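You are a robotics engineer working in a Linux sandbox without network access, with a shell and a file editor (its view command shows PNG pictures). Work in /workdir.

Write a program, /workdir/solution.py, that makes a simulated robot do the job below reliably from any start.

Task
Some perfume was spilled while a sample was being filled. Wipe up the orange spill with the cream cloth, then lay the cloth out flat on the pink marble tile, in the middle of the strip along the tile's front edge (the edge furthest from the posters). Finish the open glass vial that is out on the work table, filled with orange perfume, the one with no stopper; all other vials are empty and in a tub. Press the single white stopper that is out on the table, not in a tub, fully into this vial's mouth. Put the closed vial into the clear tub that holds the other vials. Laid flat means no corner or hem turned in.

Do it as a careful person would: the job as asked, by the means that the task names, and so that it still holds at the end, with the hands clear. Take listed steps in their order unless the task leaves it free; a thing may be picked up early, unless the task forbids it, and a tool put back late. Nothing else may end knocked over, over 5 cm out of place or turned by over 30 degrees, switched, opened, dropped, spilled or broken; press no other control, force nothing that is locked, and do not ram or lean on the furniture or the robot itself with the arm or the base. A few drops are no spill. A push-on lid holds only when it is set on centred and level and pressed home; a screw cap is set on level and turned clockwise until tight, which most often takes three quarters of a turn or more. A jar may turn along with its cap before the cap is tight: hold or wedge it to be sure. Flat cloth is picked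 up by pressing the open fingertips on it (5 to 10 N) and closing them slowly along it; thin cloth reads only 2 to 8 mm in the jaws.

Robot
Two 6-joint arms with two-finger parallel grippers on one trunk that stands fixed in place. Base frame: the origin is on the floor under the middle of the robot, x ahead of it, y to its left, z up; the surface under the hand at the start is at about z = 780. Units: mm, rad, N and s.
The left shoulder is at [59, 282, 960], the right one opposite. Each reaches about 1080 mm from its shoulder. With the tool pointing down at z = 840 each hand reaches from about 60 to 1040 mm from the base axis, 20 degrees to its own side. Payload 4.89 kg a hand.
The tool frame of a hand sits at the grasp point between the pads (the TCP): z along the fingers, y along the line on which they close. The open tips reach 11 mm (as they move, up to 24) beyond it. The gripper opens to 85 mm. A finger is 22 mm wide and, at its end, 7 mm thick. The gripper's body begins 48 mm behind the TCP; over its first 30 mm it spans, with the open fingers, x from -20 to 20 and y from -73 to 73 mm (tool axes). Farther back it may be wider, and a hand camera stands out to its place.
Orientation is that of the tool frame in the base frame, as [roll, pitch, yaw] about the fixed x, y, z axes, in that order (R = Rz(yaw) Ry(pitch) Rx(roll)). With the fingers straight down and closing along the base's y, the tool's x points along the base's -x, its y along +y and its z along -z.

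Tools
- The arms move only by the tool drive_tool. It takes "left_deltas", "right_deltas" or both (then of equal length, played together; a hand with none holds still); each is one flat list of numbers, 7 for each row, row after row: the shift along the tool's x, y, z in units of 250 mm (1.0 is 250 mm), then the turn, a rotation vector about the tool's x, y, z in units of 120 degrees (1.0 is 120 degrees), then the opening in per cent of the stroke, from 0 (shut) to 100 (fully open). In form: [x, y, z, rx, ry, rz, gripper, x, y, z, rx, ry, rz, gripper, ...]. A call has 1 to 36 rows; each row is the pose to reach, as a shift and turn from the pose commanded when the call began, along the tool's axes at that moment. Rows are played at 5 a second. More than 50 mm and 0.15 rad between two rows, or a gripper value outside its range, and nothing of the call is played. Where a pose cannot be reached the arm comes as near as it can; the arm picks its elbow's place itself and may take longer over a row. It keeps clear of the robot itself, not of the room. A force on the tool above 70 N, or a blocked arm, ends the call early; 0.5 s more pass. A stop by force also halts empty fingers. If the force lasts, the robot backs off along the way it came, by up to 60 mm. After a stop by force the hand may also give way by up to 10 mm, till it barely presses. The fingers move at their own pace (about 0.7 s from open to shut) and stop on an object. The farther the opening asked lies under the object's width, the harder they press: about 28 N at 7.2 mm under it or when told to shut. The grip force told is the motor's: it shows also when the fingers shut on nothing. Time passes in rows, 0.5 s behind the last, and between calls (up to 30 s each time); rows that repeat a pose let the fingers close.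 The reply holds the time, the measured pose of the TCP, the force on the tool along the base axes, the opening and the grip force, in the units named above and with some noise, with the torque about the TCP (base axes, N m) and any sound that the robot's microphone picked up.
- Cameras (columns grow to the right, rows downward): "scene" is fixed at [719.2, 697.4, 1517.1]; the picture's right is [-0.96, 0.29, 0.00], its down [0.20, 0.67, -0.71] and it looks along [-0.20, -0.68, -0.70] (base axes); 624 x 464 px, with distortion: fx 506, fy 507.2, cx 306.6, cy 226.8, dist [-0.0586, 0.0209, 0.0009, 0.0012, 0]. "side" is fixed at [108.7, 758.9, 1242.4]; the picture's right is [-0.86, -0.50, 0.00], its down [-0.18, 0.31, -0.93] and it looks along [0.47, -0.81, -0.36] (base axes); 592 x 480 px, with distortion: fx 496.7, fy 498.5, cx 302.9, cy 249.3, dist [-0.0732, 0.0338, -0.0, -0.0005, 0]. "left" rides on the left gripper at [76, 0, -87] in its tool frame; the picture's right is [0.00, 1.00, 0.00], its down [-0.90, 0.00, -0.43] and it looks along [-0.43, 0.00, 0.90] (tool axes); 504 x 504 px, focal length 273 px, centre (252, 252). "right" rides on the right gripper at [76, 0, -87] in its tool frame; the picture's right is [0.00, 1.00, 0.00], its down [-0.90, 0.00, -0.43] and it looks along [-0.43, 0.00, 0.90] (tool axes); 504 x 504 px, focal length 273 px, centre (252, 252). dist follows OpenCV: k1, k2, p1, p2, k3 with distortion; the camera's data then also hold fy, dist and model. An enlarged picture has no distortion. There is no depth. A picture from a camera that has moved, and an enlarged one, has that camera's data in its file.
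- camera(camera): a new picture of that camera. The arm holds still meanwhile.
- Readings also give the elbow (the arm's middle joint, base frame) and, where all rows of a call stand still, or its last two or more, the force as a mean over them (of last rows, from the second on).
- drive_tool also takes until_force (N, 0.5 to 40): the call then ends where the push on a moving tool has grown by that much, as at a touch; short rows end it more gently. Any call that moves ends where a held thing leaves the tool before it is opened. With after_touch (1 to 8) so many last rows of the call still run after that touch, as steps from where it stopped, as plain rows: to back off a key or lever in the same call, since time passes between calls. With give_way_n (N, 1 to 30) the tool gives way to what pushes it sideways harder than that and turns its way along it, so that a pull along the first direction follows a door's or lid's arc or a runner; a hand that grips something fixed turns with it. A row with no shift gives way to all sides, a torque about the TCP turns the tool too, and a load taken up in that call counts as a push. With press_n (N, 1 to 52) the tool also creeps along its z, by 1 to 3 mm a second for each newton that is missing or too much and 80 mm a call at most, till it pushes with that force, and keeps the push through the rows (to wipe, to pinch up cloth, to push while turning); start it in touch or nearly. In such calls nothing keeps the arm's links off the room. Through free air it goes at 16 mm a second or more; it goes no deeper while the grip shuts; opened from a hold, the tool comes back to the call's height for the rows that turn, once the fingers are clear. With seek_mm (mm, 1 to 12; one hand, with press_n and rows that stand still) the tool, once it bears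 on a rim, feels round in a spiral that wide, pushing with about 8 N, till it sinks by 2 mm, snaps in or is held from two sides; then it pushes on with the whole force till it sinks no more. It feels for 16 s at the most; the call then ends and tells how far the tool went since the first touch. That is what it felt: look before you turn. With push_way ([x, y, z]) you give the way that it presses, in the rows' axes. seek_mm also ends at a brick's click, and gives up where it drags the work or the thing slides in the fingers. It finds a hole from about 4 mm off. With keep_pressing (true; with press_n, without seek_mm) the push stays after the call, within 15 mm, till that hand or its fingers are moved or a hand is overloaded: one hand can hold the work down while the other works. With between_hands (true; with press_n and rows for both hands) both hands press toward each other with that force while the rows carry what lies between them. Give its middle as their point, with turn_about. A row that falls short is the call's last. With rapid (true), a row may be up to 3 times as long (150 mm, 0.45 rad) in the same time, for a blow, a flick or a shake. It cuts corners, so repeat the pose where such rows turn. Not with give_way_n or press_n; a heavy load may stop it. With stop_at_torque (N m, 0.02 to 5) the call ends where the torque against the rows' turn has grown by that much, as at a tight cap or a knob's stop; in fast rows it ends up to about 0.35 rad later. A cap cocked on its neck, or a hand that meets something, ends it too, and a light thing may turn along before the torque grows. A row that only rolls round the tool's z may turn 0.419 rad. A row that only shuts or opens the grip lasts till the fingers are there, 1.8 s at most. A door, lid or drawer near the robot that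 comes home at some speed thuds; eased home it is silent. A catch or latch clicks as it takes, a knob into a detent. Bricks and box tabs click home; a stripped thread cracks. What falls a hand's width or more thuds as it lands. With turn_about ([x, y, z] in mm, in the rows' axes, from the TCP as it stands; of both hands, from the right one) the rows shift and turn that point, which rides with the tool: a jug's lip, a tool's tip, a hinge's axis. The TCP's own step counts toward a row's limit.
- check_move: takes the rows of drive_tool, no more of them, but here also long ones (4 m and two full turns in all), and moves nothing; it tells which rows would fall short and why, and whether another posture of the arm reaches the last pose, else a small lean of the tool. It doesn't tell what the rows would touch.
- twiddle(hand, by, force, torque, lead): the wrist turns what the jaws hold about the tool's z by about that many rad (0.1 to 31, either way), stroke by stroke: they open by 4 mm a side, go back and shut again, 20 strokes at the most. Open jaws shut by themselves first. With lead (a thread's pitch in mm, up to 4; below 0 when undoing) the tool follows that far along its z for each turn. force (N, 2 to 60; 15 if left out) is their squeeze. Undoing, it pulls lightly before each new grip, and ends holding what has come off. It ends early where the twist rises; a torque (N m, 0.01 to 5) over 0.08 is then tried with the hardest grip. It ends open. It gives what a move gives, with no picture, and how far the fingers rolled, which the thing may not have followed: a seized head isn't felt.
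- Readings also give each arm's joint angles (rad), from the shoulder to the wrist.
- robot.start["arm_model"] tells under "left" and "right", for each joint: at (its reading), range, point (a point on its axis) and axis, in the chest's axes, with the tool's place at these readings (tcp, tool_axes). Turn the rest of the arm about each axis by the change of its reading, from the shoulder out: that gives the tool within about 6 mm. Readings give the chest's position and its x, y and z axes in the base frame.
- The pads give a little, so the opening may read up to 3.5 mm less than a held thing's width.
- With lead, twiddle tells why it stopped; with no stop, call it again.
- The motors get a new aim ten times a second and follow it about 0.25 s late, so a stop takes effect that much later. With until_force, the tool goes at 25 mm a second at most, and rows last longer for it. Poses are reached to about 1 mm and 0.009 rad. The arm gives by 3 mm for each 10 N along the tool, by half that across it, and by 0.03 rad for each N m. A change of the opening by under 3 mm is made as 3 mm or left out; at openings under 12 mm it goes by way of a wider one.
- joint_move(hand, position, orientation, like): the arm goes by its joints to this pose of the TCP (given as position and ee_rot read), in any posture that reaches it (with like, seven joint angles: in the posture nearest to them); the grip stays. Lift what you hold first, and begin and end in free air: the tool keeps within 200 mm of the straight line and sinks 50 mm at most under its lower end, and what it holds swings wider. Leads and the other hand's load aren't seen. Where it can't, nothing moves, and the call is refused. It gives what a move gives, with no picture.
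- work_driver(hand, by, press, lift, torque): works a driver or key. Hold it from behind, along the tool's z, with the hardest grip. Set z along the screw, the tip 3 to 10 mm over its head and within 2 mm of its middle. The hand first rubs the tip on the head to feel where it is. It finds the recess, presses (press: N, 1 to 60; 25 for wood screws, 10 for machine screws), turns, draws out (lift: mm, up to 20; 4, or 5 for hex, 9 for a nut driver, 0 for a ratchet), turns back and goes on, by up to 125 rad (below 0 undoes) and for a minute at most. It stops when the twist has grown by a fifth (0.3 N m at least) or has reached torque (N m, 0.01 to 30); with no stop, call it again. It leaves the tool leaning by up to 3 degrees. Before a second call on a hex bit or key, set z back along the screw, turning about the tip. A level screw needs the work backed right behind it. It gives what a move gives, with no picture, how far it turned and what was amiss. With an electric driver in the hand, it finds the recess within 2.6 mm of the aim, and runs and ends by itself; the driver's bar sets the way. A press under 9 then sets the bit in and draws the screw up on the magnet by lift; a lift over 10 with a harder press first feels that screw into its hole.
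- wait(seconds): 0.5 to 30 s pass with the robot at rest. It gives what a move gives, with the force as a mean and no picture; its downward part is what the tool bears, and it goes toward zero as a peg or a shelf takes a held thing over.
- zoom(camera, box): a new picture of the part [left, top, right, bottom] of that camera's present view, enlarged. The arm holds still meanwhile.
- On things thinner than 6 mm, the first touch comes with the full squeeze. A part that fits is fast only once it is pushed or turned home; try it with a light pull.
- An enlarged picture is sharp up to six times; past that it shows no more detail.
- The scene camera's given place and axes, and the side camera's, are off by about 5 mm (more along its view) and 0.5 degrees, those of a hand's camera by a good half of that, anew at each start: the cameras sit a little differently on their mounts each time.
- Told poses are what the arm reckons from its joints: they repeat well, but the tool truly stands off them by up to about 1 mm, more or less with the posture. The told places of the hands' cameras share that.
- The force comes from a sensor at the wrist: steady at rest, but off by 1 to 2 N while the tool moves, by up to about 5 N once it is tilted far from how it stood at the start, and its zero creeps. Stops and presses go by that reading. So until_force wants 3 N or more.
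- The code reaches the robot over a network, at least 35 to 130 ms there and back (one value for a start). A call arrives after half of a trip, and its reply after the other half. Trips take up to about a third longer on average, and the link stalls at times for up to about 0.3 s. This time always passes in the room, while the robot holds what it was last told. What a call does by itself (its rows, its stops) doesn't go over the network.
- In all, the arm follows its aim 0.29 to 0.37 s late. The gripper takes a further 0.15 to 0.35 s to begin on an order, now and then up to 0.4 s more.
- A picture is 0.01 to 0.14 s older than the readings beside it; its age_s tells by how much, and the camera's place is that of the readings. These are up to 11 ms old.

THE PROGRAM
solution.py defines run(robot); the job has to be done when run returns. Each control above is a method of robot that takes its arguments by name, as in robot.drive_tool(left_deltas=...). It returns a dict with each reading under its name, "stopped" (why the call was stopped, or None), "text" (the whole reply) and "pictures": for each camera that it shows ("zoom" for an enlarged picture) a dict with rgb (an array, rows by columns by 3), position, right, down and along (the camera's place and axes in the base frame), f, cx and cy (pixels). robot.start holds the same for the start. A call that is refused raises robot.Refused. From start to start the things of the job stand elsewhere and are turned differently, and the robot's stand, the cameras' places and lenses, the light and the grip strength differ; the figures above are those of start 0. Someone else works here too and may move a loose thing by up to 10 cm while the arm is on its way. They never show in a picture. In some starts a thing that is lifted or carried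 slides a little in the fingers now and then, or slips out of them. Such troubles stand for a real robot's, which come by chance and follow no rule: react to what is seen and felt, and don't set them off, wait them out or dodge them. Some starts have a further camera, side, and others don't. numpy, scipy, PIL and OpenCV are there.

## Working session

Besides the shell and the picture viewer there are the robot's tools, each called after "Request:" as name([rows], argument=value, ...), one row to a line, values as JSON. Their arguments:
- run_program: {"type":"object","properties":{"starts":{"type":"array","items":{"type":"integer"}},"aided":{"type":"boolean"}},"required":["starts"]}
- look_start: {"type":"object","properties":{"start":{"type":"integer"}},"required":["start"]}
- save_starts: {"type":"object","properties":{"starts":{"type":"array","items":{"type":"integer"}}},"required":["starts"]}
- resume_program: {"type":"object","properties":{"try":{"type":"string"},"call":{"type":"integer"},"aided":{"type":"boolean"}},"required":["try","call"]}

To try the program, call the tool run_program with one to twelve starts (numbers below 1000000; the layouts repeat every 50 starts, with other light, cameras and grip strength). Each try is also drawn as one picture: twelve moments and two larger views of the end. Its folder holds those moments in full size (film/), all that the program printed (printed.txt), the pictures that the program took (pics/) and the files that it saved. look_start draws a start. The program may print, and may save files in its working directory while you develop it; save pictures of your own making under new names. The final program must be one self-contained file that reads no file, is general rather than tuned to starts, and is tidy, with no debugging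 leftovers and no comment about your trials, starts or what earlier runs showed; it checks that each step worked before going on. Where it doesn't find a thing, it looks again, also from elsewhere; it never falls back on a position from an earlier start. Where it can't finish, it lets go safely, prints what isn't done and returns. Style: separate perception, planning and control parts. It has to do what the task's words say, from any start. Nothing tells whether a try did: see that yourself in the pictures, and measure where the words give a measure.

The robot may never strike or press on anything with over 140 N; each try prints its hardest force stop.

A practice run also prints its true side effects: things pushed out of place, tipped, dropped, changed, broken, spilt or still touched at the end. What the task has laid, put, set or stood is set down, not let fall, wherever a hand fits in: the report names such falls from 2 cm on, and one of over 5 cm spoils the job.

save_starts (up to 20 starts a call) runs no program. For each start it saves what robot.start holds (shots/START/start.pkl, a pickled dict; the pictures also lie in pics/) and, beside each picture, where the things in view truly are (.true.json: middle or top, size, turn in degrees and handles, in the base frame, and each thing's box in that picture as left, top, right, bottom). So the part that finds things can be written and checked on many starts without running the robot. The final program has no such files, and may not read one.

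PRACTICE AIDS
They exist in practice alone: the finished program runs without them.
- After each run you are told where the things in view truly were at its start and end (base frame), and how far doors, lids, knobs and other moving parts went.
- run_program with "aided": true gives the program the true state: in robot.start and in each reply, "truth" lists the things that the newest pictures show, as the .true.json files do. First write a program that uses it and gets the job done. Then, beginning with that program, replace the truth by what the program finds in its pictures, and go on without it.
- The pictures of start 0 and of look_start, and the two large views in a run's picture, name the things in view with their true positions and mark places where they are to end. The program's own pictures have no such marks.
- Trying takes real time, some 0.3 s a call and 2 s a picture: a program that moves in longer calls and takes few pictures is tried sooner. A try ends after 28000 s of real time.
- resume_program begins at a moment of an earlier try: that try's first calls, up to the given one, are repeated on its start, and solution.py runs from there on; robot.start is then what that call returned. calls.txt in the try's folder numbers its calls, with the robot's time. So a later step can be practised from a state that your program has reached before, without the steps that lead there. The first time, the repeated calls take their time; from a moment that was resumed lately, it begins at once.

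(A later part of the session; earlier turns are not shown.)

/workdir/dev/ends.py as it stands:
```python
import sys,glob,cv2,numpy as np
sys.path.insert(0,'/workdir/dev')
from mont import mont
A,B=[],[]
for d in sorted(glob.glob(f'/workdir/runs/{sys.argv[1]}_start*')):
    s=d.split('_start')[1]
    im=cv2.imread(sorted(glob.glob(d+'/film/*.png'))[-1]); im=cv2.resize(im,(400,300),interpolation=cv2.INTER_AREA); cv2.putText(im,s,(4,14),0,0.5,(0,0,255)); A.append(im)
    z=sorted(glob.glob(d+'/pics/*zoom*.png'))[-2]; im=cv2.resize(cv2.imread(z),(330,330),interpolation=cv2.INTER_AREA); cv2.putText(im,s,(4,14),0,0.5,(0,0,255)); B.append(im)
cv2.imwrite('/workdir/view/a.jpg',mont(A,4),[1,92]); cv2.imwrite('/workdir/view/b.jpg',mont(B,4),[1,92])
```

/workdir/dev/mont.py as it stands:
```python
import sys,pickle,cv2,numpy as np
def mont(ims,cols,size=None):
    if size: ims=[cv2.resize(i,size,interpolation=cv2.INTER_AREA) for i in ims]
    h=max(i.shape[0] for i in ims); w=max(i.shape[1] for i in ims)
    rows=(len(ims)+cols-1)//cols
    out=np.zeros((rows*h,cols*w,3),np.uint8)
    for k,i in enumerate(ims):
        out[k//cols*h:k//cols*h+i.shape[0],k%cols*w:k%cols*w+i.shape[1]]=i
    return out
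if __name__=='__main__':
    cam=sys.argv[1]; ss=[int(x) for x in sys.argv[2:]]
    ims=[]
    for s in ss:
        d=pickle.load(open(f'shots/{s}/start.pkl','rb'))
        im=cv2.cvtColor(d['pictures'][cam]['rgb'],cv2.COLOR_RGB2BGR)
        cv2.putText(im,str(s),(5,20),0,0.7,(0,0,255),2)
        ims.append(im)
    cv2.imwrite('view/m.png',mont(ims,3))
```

View /workdir/view/a.jpg

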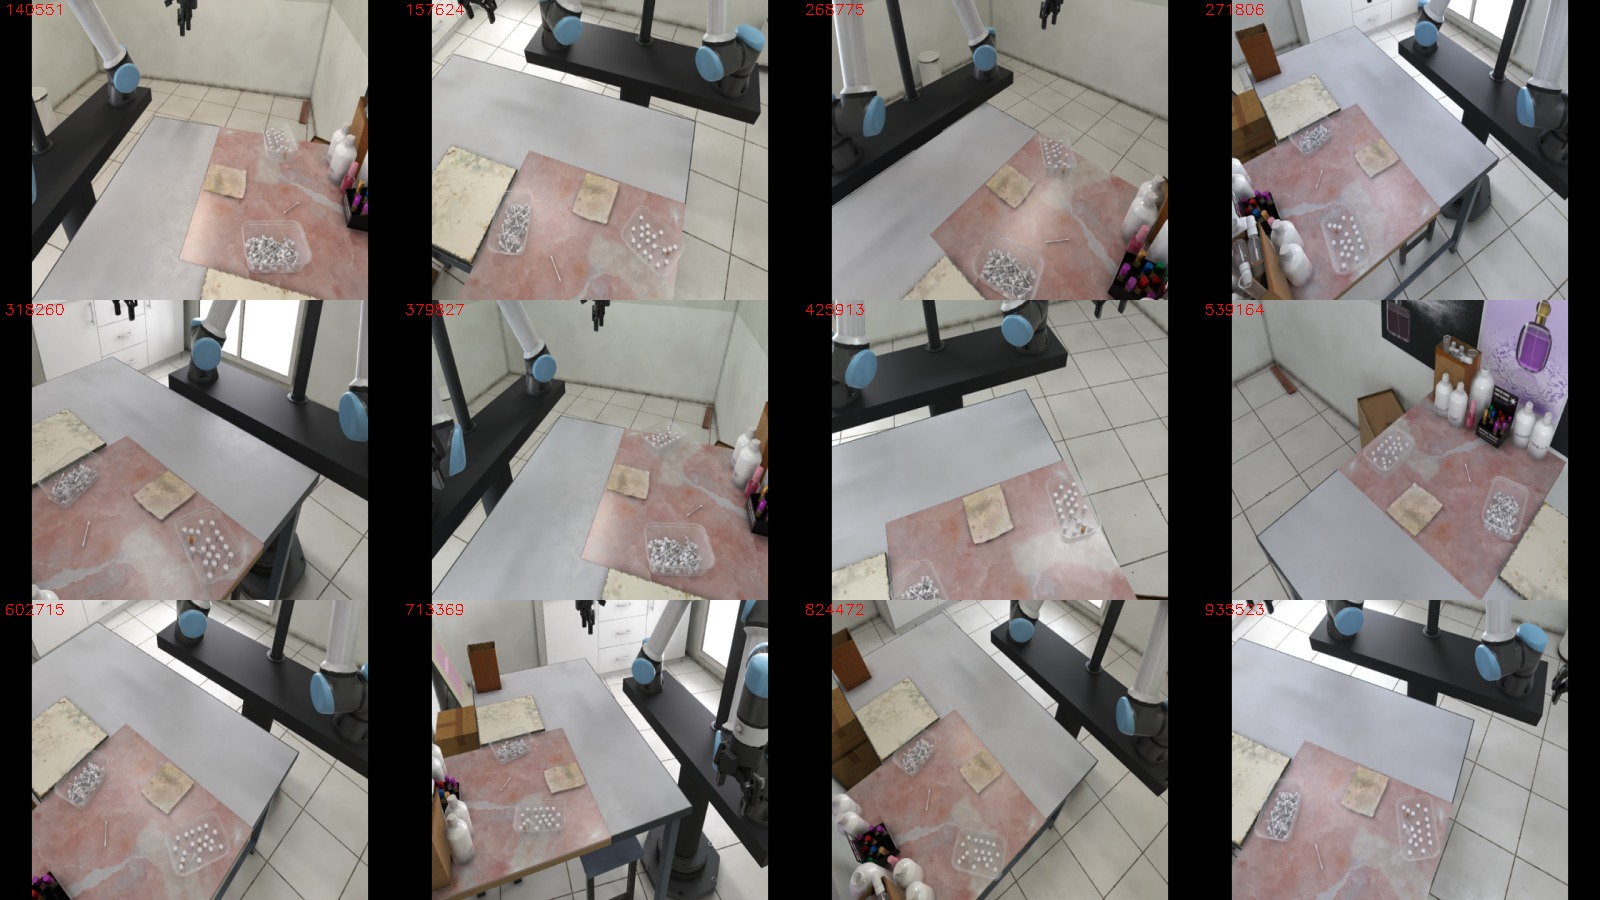

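View /workdir/view/b.jpg

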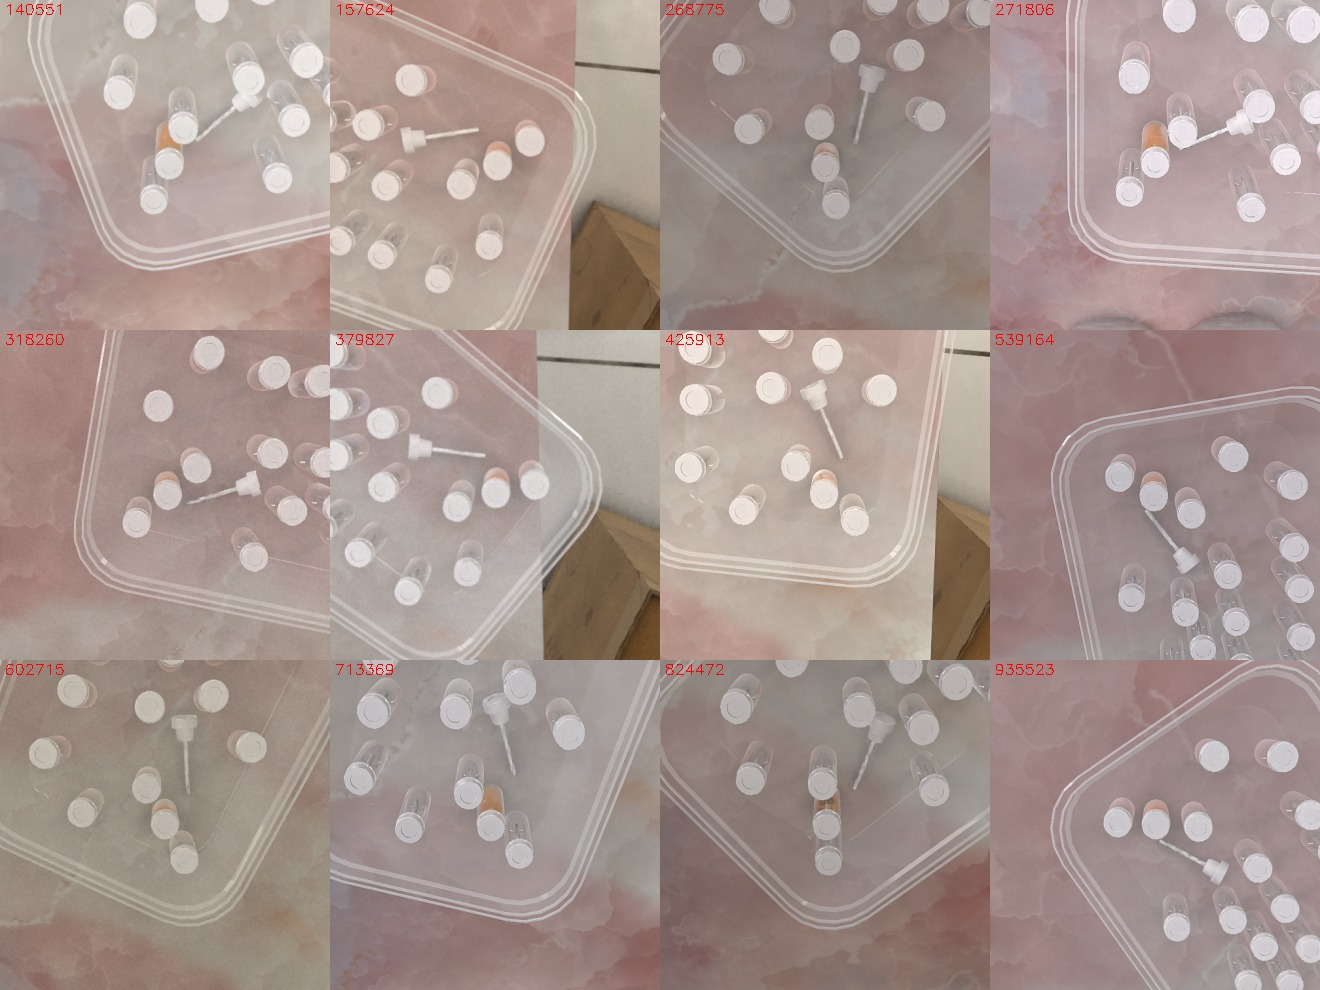

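Request:
run_program(starts=[481931,592082,603136,714289,825309,936420,147571,258687,369700,470852,581903,692055])

```text
start 481931: the program ran to its end; ended at 285 s after 180 calls; force stops 0; side effects: none; picture: runs/039_start481931/film.png
truly, at the start (base frame, mm): cleaning cloth middle [804.0, 15.0, 784.0], its own corners [[751.0, 91.0, 785.0], [723.0, -26.0, 783.0], [856.0, -60.0, 784.0], [883.0, 54.0, 786.0]], 98% lying open; pink tile front edge top [680.0, 0.0, 780.0], turned -90.0 degrees; glass vial middle [454.0, 83.0, 798.0], turned -4.0 degrees; vial tub top [834.0, 196.0, 782.0], turned 88.0 degrees; vial stopper middle [560.0, -99.0, 783.0], turned 54.0 degrees; vial stopper middle [773.0, 229.0, 804.0], turned 95.0 degrees; vial stopper middle [772.0, 188.0, 804.0], turned 132.0 degrees; glass vial middle [773.0, 229.0, 800.0], turned 95.0 degrees; vial stopper middle [791.0, 206.0, 804.0], turned 169.0 degrees; vial stopper middle [790.0, 162.0, 804.0], turned -117.0 degrees; vial stopper middle [802.0, 222.0, 804.0], turned -154.0 degrees; vial stopper middle [801.0, 190.0, 804.0], turned -80.0 degrees; vial stopper middle [794.0, -221.0, 794.0], turned -130.0 degrees; vial stopper middle [814.0, 207.0, 804.0], turned -43.0 degrees; vial stopper middle [795.0, -214.0, 785.0], turned -127.0 degrees; vial stopper middle [794.0, -216.0, 789.0], turned -145.0 degrees
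truly, at the end (base frame, mm): cleaning cloth middle [677.0, 0.0, 782.0], its own corners [[605.0, 63.0, 785.0], [609.0, -60.0, 783.0], [746.0, -60.0, 784.0], [742.0, 60.0, 787.0]], 100% lying open; pink tile front edge top [680.0, 0.0, 780.0], turned -90.0 degrees; glass vial middle [888.0, 214.0, 800.0], turned 72.0 degrees; vial tub top [834.0, 196.0, 782.0], turned 88.0 degrees

start 592082: the program ran to its end; ended at 317 s after 197 calls; force stops 0; side effects: none; picture: runs/039_start592082/film.png
truly, at the start (base frame, mm): cleaning cloth middle [804.0, -35.0, 784.0], its own corners [[751.0, 41.0, 785.0], [723.0, -76.0, 783.0], [856.0, -110.0, 784.0], [883.0, 4.0, 786.0]], 98% lying open; pink tile front edge top [680.0, -50.0, 780.0], turned -90.0 degrees; glass vial middle [694.0, -9.0, 798.0], turned -92.0 degrees; vial tub top [682.0, 182.0, 782.0], turned -87.0 degrees; vial stopper middle [632.0, 216.0, 804.0], turned 115.0 degrees; vial stopper middle [618.0, 192.0, 804.0], turned -171.0 degrees; vial stopper middle [659.0, 216.0, 804.0], turned 41.0 degrees; vial stopper middle [678.0, 218.0, 804.0], turned -33.0 degrees; vial stopper middle [640.0, 173.0, 804.0], turned 78.0 degrees; vial stopper middle [669.0, 187.0, 804.0], turned 4.0 degrees; vial stopper middle [702.0, 218.0, 804.0], turned 179.0 degrees; vial stopper middle [691.0, 189.0, 804.0], turned -144.0 degrees; vial stopper middle [622.0, 144.0, 804.0], turned 152.0 degrees; glass vial middle [632.0, 216.0, 800.0], turned 115.0 degrees; vial stopper middle [685.0, 166.0, 804.0], turned -107.0 degrees; glass vial middle [618.0, 192.0, 800.0], turned -171.0 degrees
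truly, at the end (base frame, mm): cleaning cloth middle [678.0, -52.0, 782.0], its own corners [[607.0, 11.0, 785.0], [609.0, -112.0, 783.0], [746.0, -113.0, 784.0], [744.0, 7.0, 787.0]], 100% lying open; pink tile front edge top [680.0, -50.0, 780.0], turned -90.0 degrees; glass vial middle [632.0, 157.0, 800.0], turned -2.0 degrees; vial tub top [682.0, 182.0, 782.0], turned -87.0 degrees

start 603136: the program ran to its end; ended at 285 s after 193 calls; force stops 0; side effects: none; picture: runs/039_start603136/film.png
truly, at the start (base frame, mm): cleaning cloth middle [754.0, -35.0, 784.0], its own corners [[701.0, 41.0, 785.0], [673.0, -76.0, 783.0], [806.0, -110.0, 784.0], [833.0, 4.0, 786.0]], 98% lying open; pink tile front edge top [630.0, -50.0, 780.0], turned -90.0 degrees; glass vial middle [527.0, -80.0, 798.0], turned -167.0 degrees; vial tub top [712.0, 170.0, 782.0], turned -96.0 degrees; vial stopper middle [651.0, 189.0, 804.0], turned -180.0 degrees; vial stopper middle [647.0, 141.0, 804.0], turned 144.0 degrees; vial stopper middle [669.0, 167.0, 804.0], turned 69.0 degrees; vial stopper middle [668.0, 211.0, 804.0], turned 106.0 degrees; vial stopper middle [700.0, 176.0, 804.0], turned -5.0 degrees; vial stopper middle [695.0, 207.0, 804.0], turned 32.0 degrees; vial stopper middle [699.0, 132.0, 804.0], turned -79.0 degrees; glass vial middle [651.0, 189.0, 800.0], turned -180.0 degrees; vial stopper middle [712.0, 154.0, 804.0], turned -116.0 degrees; glass vial middle [647.0, 141.0, 800.0], turned 144.0 degrees; vial stopper middle [714.0, 206.0, 804.0], turned -42.0 degrees; glass vial middle [669.0, 167.0, 800.0], turned 69.0 degrees
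truly, at the end (base frame, mm): cleaning cloth middle [629.0, -50.0, 782.0], its own corners [[558.0, 12.0, 785.0], [561.0, -110.0, 783.0], [698.0, -111.0, 784.0], [695.0, 10.0, 787.0]], 100% lying open; pink tile front edge top [630.0, -50.0, 780.0], turned -90.0 degrees; glass vial middle [658.0, 153.0, 800.0], turned -78.0 degrees; vial tub top [712.0, 170.0, 782.0], turned -96.0 degrees

start 714289: the program ran to its end; ended at 306 s after 190 calls; force stops 0; side effects: none; picture: runs/039_start714289/film.png
truly, at the start (base frame, mm): cleaning cloth middle [754.0, 15.0, 784.0], its own corners [[701.0, 91.0, 785.0], [673.0, -26.0, 783.0], [806.0, -60.0, 784.0], [833.0, 54.0, 786.0]], 98% lying open; pink tile front edge top [630.0, 0.0, 780.0], turned -90.0 degrees; glass vial middle [661.0, -4.0, 798.0], turned 109.0 degrees; vial tub top [882.0, 204.0, 782.0], turned 174.0 degrees; vial stopper middle [510.0, -99.0, 783.0], turned 54.0 degrees; vial stopper middle [744.0, -221.0, 794.0], turned -130.0 degrees; vial stopper middle [745.0, -214.0, 785.0], turned -127.0 degrees; vial stopper middle [744.0, -216.0, 789.0], turned -145.0 degrees; vial stopper middle [750.0, -212.0, 788.0], turned -173.0 degrees; vial stopper middle [745.0, -225.0, 788.0], turned -4.0 degrees; vial stopper middle [763.0, -212.0, 788.0], turned -118.0 degrees; vial stopper middle [765.0, -239.0, 798.0], turned -152.0 degrees; vial stopper middle [755.0, -204.0, 794.0], turned -103.0 degrees; vial stopper middle [752.0, -220.0, 791.0], turned -58.0 degrees; vial stopper middle [756.0, -256.0, 788.0], turned -111.0 degrees; vial stopper middle [755.0, -231.0, 787.0], turned -123.0 degrees
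truly, at the end (base frame, mm): cleaning cloth middle [628.0, 0.0, 782.0], its own corners [[557.0, 63.0, 785.0], [560.0, -60.0, 783.0], [697.0, -60.0, 784.0], [694.0, 60.0, 787.0]], 100% lying open; pink tile front edge top [630.0, 0.0, 780.0], turned -90.0 degrees; glass vial middle [867.0, 260.0, 800.0], turned 103.0 degrees; vial tub top [882.0, 204.0, 782.0], turned 174.0 degrees

start 825309: the program ran to its end; ended at 273 s after 181 calls; force stops 0; side effects: none; picture: runs/039_start825309/film.png
truly, at the start (base frame, mm): cleaning cloth middle [804.0, -35.0, 784.0], its own corners [[751.0, 41.0, 785.0], [723.0, -76.0, 783.0], [856.0, -110.0, 784.0], [883.0, 4.0, 786.0]], 98% lying open; pink tile front edge top [680.0, -50.0, 780.0], turned -90.0 degrees; glass vial middle [733.0, -137.0, 798.0], turned 134.0 degrees; vial tub top [950.0, 138.0, 782.0], turned 5.0 degrees; vial stopper middle [560.0, -149.0, 783.0], turned 54.0 degrees; vial stopper middle [794.0, -271.0, 794.0], turned -130.0 degrees; vial stopper middle [795.0, -264.0, 785.0], turned -127.0 degrees; vial stopper middle [794.0, -266.0, 789.0], turned -145.0 degrees; vial stopper middle [795.0, -275.0, 788.0], turned -4.0 degrees; vial stopper middle [806.0, -306.0, 788.0], turned -111.0 degrees; vial stopper middle [800.0, -262.0, 788.0], turned -173.0 degrees; vial stopper middle [805.0, -281.0, 787.0], turned -123.0 degrees; vial stopper middle [803.0, -300.0, 785.0], turned -36.0 degrees; vial stopper middle [815.0, -289.0, 798.0], turned -152.0 degrees; vial stopper middle [818.0, -312.0, 789.0], turned -92.0 degrees; vial stopper middle [813.0, -262.0, 788.0], turned -118.0 degrees
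truly, at the end (base frame, mm): cleaning cloth middle [678.0, -50.0, 782.0], its own corners [[607.0, 12.0, 785.0], [609.0, -110.0, 783.0], [746.0, -111.0, 784.0], [744.0, 9.0, 787.0]], 100% lying open; pink tile front edge top [680.0, -50.0, 780.0], turned -90.0 degrees; glass vial middle [976.0, 89.0, 800.0], turned 136.0 degrees; vial tub top [950.0, 138.0, 782.0], turned 5.0 degrees

start 936420: the program ran to its end; ended at 270 s after 183 calls; force stops 0; side effects: none; picture: runs/039_start936420/film.png
truly, at the start (base frame, mm): cleaning cloth middle [854.0, 15.0, 784.0], its own corners [[801.0, 91.0, 785.0], [773.0, -26.0, 783.0], [906.0, -60.0, 784.0], [933.0, 54.0, 786.0]], 98% lying open; pink tile front edge top [730.0, 0.0, 780.0], turned -90.0 degrees; glass vial middle [729.0, -93.0, 798.0], turned -37.0 degrees; vial tub top [960.0, 227.0, 782.0], turned 61.0 degrees; vial stopper middle [610.0, -99.0, 783.0], turned 54.0 degrees; vial stopper middle [901.0, 248.0, 804.0], turned 105.0 degrees; vial stopper middle [920.0, 284.0, 804.0], turned 68.0 degrees; vial stopper middle [905.0, 216.0, 804.0], turned -144.0 degrees; glass vial middle [901.0, 248.0, 800.0], turned 105.0 degrees; vial stopper middle [844.0, -221.0, 794.0], turned -130.0 degrees; vial stopper middle [844.0, -216.0, 789.0], turned -145.0 degrees; vial stopper middle [926.0, 255.0, 804.0], turned 142.0 degrees; vial stopper middle [845.0, -225.0, 788.0], turned -4.0 degrees; vial stopper middle [856.0, -256.0, 788.0], turned -111.0 degrees; vial stopper middle [845.0, -214.0, 785.0], turned -127.0 degrees; glass vial middle [920.0, 284.0, 800.0], turned 68.0 degrees
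truly, at the end (base frame, mm): cleaning cloth middle [728.0, 1.0, 782.0], its own corners [[657.0, 63.0, 785.0], [660.0, -59.0, 782.0], [797.0, -60.0, 784.0], [794.0, 60.0, 787.0]], 100% lying open; pink tile front edge top [730.0, 0.0, 780.0], turned -90.0 degrees; glass vial middle [901.0, 231.0, 800.0], turned -88.0 degrees; vial tub top [960.0, 227.0, 782.0], turned 61.0 degrees

start 147571: the program ran to its end; ended at 286 s after 191 calls; force stops 0; side effects: none; picture: runs/039_start147571/film.png
truly, at the start (base frame, mm): cleaning cloth middle [854.0, 65.0, 784.0], its own corners [[801.0, 141.0, 785.0], [773.0, 24.0, 783.0], [906.0, -10.0, 784.0], [933.0, 104.0, 786.0]], 98% lying open; pink tile front edge top [730.0, 50.0, 780.0], turned -90.0 degrees; glass vial middle [623.0, 324.0, 798.0], turned -27.0 degrees; vial tub top [938.0, 288.0, 782.0], turned 69.0 degrees; vial stopper middle [610.0, -49.0, 783.0], turned 54.0 degrees
truly, at the end (base frame, mm): cleaning cloth middle [729.0, 49.0, 783.0], its own corners [[658.0, 112.0, 785.0], [660.0, -11.0, 783.0], [797.0, -12.0, 784.0], [795.0, 108.0, 787.0]], 100% lying open; pink tile front edge top [730.0, 50.0, 780.0], turned -90.0 degrees; glass vial middle [994.0, 287.0, 800.0], turned -1.0 degrees; vial tub top [938.0, 288.0, 782.0], turned 68.0 degrees

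start 258687: the program ran to its end; ended at 301 s after 189 calls; force stops 0; side effects: none; picture: runs/039_start258687/film.png
truly, at the start (base frame, mm): cleaning cloth middle [854.0, 15.0, 784.0], its own corners [[801.0, 91.0, 785.0], [773.0, -26.0, 783.0], [906.0, -60.0, 784.0], [933.0, 54.0, 786.0]], 98% lying open; pink tile front edge top [730.0, 0.0, 780.0], turned -90.0 degrees; glass vial middle [404.0, 136.0, 798.0], turned 91.0 degrees; vial tub top [977.0, 223.0, 782.0], turned 162.0 degrees; vial stopper middle [610.0, -99.0, 783.0], turned 54.0 degrees; vial stopper middle [844.0, -221.0, 794.0], turned -130.0 degrees; vial stopper middle [844.0, -216.0, 789.0], turned -145.0 degrees; vial stopper middle [845.0, -214.0, 785.0], turned -127.0 degrees; vial stopper middle [845.0, -225.0, 788.0], turned -4.0 degrees; vial stopper middle [856.0, -256.0, 788.0], turned -111.0 degrees; vial stopper middle [865.0, -239.0, 798.0], turned -152.0 degrees; vial stopper middle [855.0, -231.0, 787.0], turned -123.0 degrees; vial stopper middle [868.0, -262.0, 789.0], turned -92.0 degrees; vial stopper middle [853.0, -250.0, 785.0], turned -36.0 degrees; vial stopper middle [865.0, -273.0, 785.0], turned -85.0 degrees; vial stopper middle [850.0, -212.0, 788.0], turned -173.0 degrees
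truly, at the end (base frame, mm): cleaning cloth middle [728.0, 0.0, 782.0], its own corners [[657.0, 62.0, 784.0], [660.0, -60.0, 783.0], [798.0, -60.0, 784.0], [794.0, 59.0, 787.0]], 100% lying open; pink tile front edge top [730.0, 0.0, 780.0], turned -90.0 degrees; glass vial middle [974.0, 279.0, 800.0], turned 64.0 degrees; vial tub top [977.0, 223.0, 782.0], turned 162.0 degrees

start 369700: the program ran to its end; ended at 262 s after 172 calls; force stops 0; side effects: none; picture: runs/039_start369700/film.png
truly, at the start (base frame, mm): cleaning cloth middle [754.0, 65.0, 784.0], its own corners [[701.0, 141.0, 785.0], [673.0, 24.0, 783.0], [806.0, -10.0, 784.0], [833.0, 104.0, 786.0]], 98% lying open; pink tile front edge top [630.0, 50.0, 780.0], turned -90.0 degrees; glass vial middle [573.0, 324.0, 798.0], turned 55.0 degrees; vial tub top [793.0, 249.0, 782.0], turned 62.0 degrees; vial stopper middle [510.0, -49.0, 783.0], turned 54.0 degrees; vial stopper middle [744.0, -171.0, 794.0], turned -130.0 degrees; vial stopper middle [745.0, -164.0, 785.0], turned -127.0 degrees; vial stopper middle [744.0, -166.0, 789.0], turned -145.0 degrees; vial stopper middle [750.0, -162.0, 788.0], turned -173.0 degrees; vial stopper middle [745.0, -175.0, 788.0], turned -4.0 degrees; vial stopper middle [765.0, -189.0, 798.0], turned -152.0 degrees; vial stopper middle [763.0, -162.0, 788.0], turned -118.0 degrees; vial stopper middle [756.0, -206.0, 788.0], turned -111.0 degrees; vial stopper middle [755.0, -154.0, 794.0], turned -103.0 degrees; vial stopper middle [755.0, -181.0, 787.0], turned -123.0 degrees; vial stopper middle [752.0, -170.0, 791.0], turned -58.0 degrees
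truly, at the end (base frame, mm): cleaning cloth middle [629.0, 50.0, 782.0], its own corners [[558.0, 113.0, 785.0], [561.0, -10.0, 783.0], [698.0, -10.0, 784.0], [695.0, 110.0, 787.0]], 100% lying open; pink tile front edge top [630.0, 50.0, 780.0], turned -90.0 degrees; glass vial middle [849.0, 242.0, 800.0], turned 88.0 degrees; vial tub top [793.0, 249.0, 782.0], turned 62.0 degrees

start 470852: the program ran to its end; ended at 275 s after 173 calls; force stops 0; side effects: none; picture: runs/039_start470852/film.png
truly, at the start (base frame, mm): cleaning cloth middle [804.0, 15.0, 784.0], its own corners [[751.0, 91.0, 785.0], [723.0, -26.0, 783.0], [856.0, -60.0, 784.0], [883.0, 54.0, 786.0]], 98% lying open; pink tile front edge top [680.0, 0.0, 780.0], turned -90.0 degrees; glass vial middle [736.0, 244.0, 798.0], turned 3.0 degrees; vial tub top [859.0, 226.0, 782.0], turned 149.0 degrees; vial stopper middle [560.0, -99.0, 783.0], turned 54.0 degrees; vial stopper middle [831.0, 253.0, 804.0], turned 166.0 degrees; vial stopper middle [800.0, 189.0, 804.0], turned 156.0 degrees; vial stopper middle [862.0, 297.0, 804.0], turned 28.0 degrees; vial stopper middle [820.0, 211.0, 804.0], turned -93.0 degrees; glass vial middle [831.0, 253.0, 800.0], turned 166.0 degrees; vial stopper middle [845.0, 232.0, 804.0], turned 129.0 degrees; glass vial middle [800.0, 189.0, 800.0], turned 156.0 degrees; glass vial middle [862.0, 297.0, 800.0], turned 28.0 degrees; vial stopper middle [840.0, 213.0, 804.0], turned 18.0 degrees; glass vial middle [820.0, 211.0, 800.0], turned -93.0 degrees; vial stopper middle [829.0, 194.0, 804.0], turned -130.0 degrees
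truly, at the end (base frame, mm): cleaning cloth middle [678.0, -1.0, 782.0], its own corners [[607.0, 62.0, 785.0], [610.0, -61.0, 783.0], [747.0, -61.0, 784.0], [744.0, 59.0, 787.0]], 100% lying open; pink tile front edge top [680.0, 0.0, 780.0], turned -90.0 degrees; glass vial middle [870.0, 281.0, 800.0], turned -63.0 degrees; vial tub top [859.0, 226.0, 782.0], turned 149.0 degrees

start 581903: the program ran to its end; ended at 280 s after 186 calls; force stops 0; side effects: none; picture: runs/039_start581903/film.png
truly, at the start (base frame, mm): cleaning cloth middle [804.0, -35.0, 784.0], its own corners [[751.0, 41.0, 785.0], [723.0, -76.0, 783.0], [856.0, -110.0, 784.0], [883.0, 4.0, 786.0]], 98% lying open; pink tile front edge top [680.0, -50.0, 780.0], turned -90.0 degrees; glass vial middle [774.0, 175.0, 798.0], turned -140.0 degrees; vial tub top [911.0, 110.0, 782.0], turned -88.0 degrees; vial stopper middle [560.0, -149.0, 783.0], turned 54.0 degrees; vial stopper middle [794.0, -270.0, 794.0], turned -130.0 degrees; vial stopper middle [795.0, -264.0, 785.0], turned -127.0 degrees; vial stopper middle [794.0, -266.0, 789.0], turned -145.0 degrees; vial stopper middle [800.0, -262.0, 788.0], turned -173.0 degrees; vial stopper middle [848.0, 121.0, 804.0], turned -172.0 degrees; vial stopper middle [813.0, -262.0, 788.0], turned -118.0 degrees; vial stopper middle [795.0, -275.0, 788.0], turned -4.0 degrees; vial stopper middle [805.0, -254.0, 794.0], turned -103.0 degrees; vial stopper middle [815.0, -289.0, 798.0], turned -152.0 degrees; vial stopper middle [802.0, -270.0, 791.0], turned -58.0 degrees
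truly, at the end (base frame, mm): cleaning cloth middle [678.0, -51.0, 782.0], its own corners [[607.0, 12.0, 785.0], [610.0, -111.0, 783.0], [747.0, -112.0, 784.0], [745.0, 9.0, 787.0]], 100% lying open; pink tile front edge top [680.0, -50.0, 780.0], turned -90.0 degrees; glass vial middle [860.0, 87.0, 800.0], turned -76.0 degrees; vial tub top [911.0, 110.0, 782.0], turned -88.0 degrees

start 692055: the program ran to its end; ended at 303 s after 209 calls; force stops 0; side effects: none; picture: runs/039_start692055/film.png
truly, at the start (base frame, mm): cleaning cloth middle [804.0, -35.0, 784.0], its own corners [[751.0, 41.0, 785.0], [723.0, -76.0, 783.0], [856.0, -110.0, 784.0], [883.0, 4.0, 786.0]], 98% lying open; pink tile front edge top [680.0, -50.0, 780.0], turned -90.0 degrees; glass vial middle [514.0, 165.0, 798.0], turned -4.0 degrees; vial tub top [755.0, 142.0, 782.0], turned 114.0 degrees; vial stopper middle [686.0, 145.0, 804.0], turned 121.0 degrees; vial stopper middle [715.0, 152.0, 804.0], turned -128.0 degrees; vial stopper middle [747.0, 181.0, 804.0], turned 131.0 degrees; vial stopper middle [712.0, 132.0, 804.0], turned -165.0 degrees; vial stopper middle [732.0, 143.0, 804.0], turned -17.0 degrees; glass vial middle [686.0, 145.0, 800.0], turned 121.0 degrees; vial stopper middle [747.0, 155.0, 804.0], turned 94.0 degrees; vial stopper middle [703.0, 107.0, 804.0], turned 158.0 degrees; vial stopper middle [728.0, 122.0, 804.0], turned -54.0 degrees; glass vial middle [715.0, 152.0, 800.0], turned -128.0 degrees; vial stopper middle [749.0, 132.0, 804.0], turned 57.0 degrees; glass vial middle [747.0, 181.0, 800.0], turned 131.0 degrees
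truly, at the end (base frame, mm): cleaning cloth middle [678.0, -51.0, 783.0], its own corners [[607.0, 12.0, 785.0], [609.0, -110.0, 783.0], [746.0, -112.0, 784.0], [744.0, 8.0, 787.0]], 100% lying open; pink tile front edge top [680.0, -50.0, 780.0], turned -90.0 degrees; glass vial middle [795.0, 183.0, 800.0], turned 91.0 degrees; vial tub top [755.0, 142.0, 782.0], turned 114.0 degrees
```

```bash
cd /workdir; python3 dev/ends.py 039; for d in runs/039_start*; do echo -n "$(wc -c < $d/printed.txt) "; cat $d/printed.txt; done
```

```text
0 0 0 0 0 0 0 0 0 0 0 0 
```

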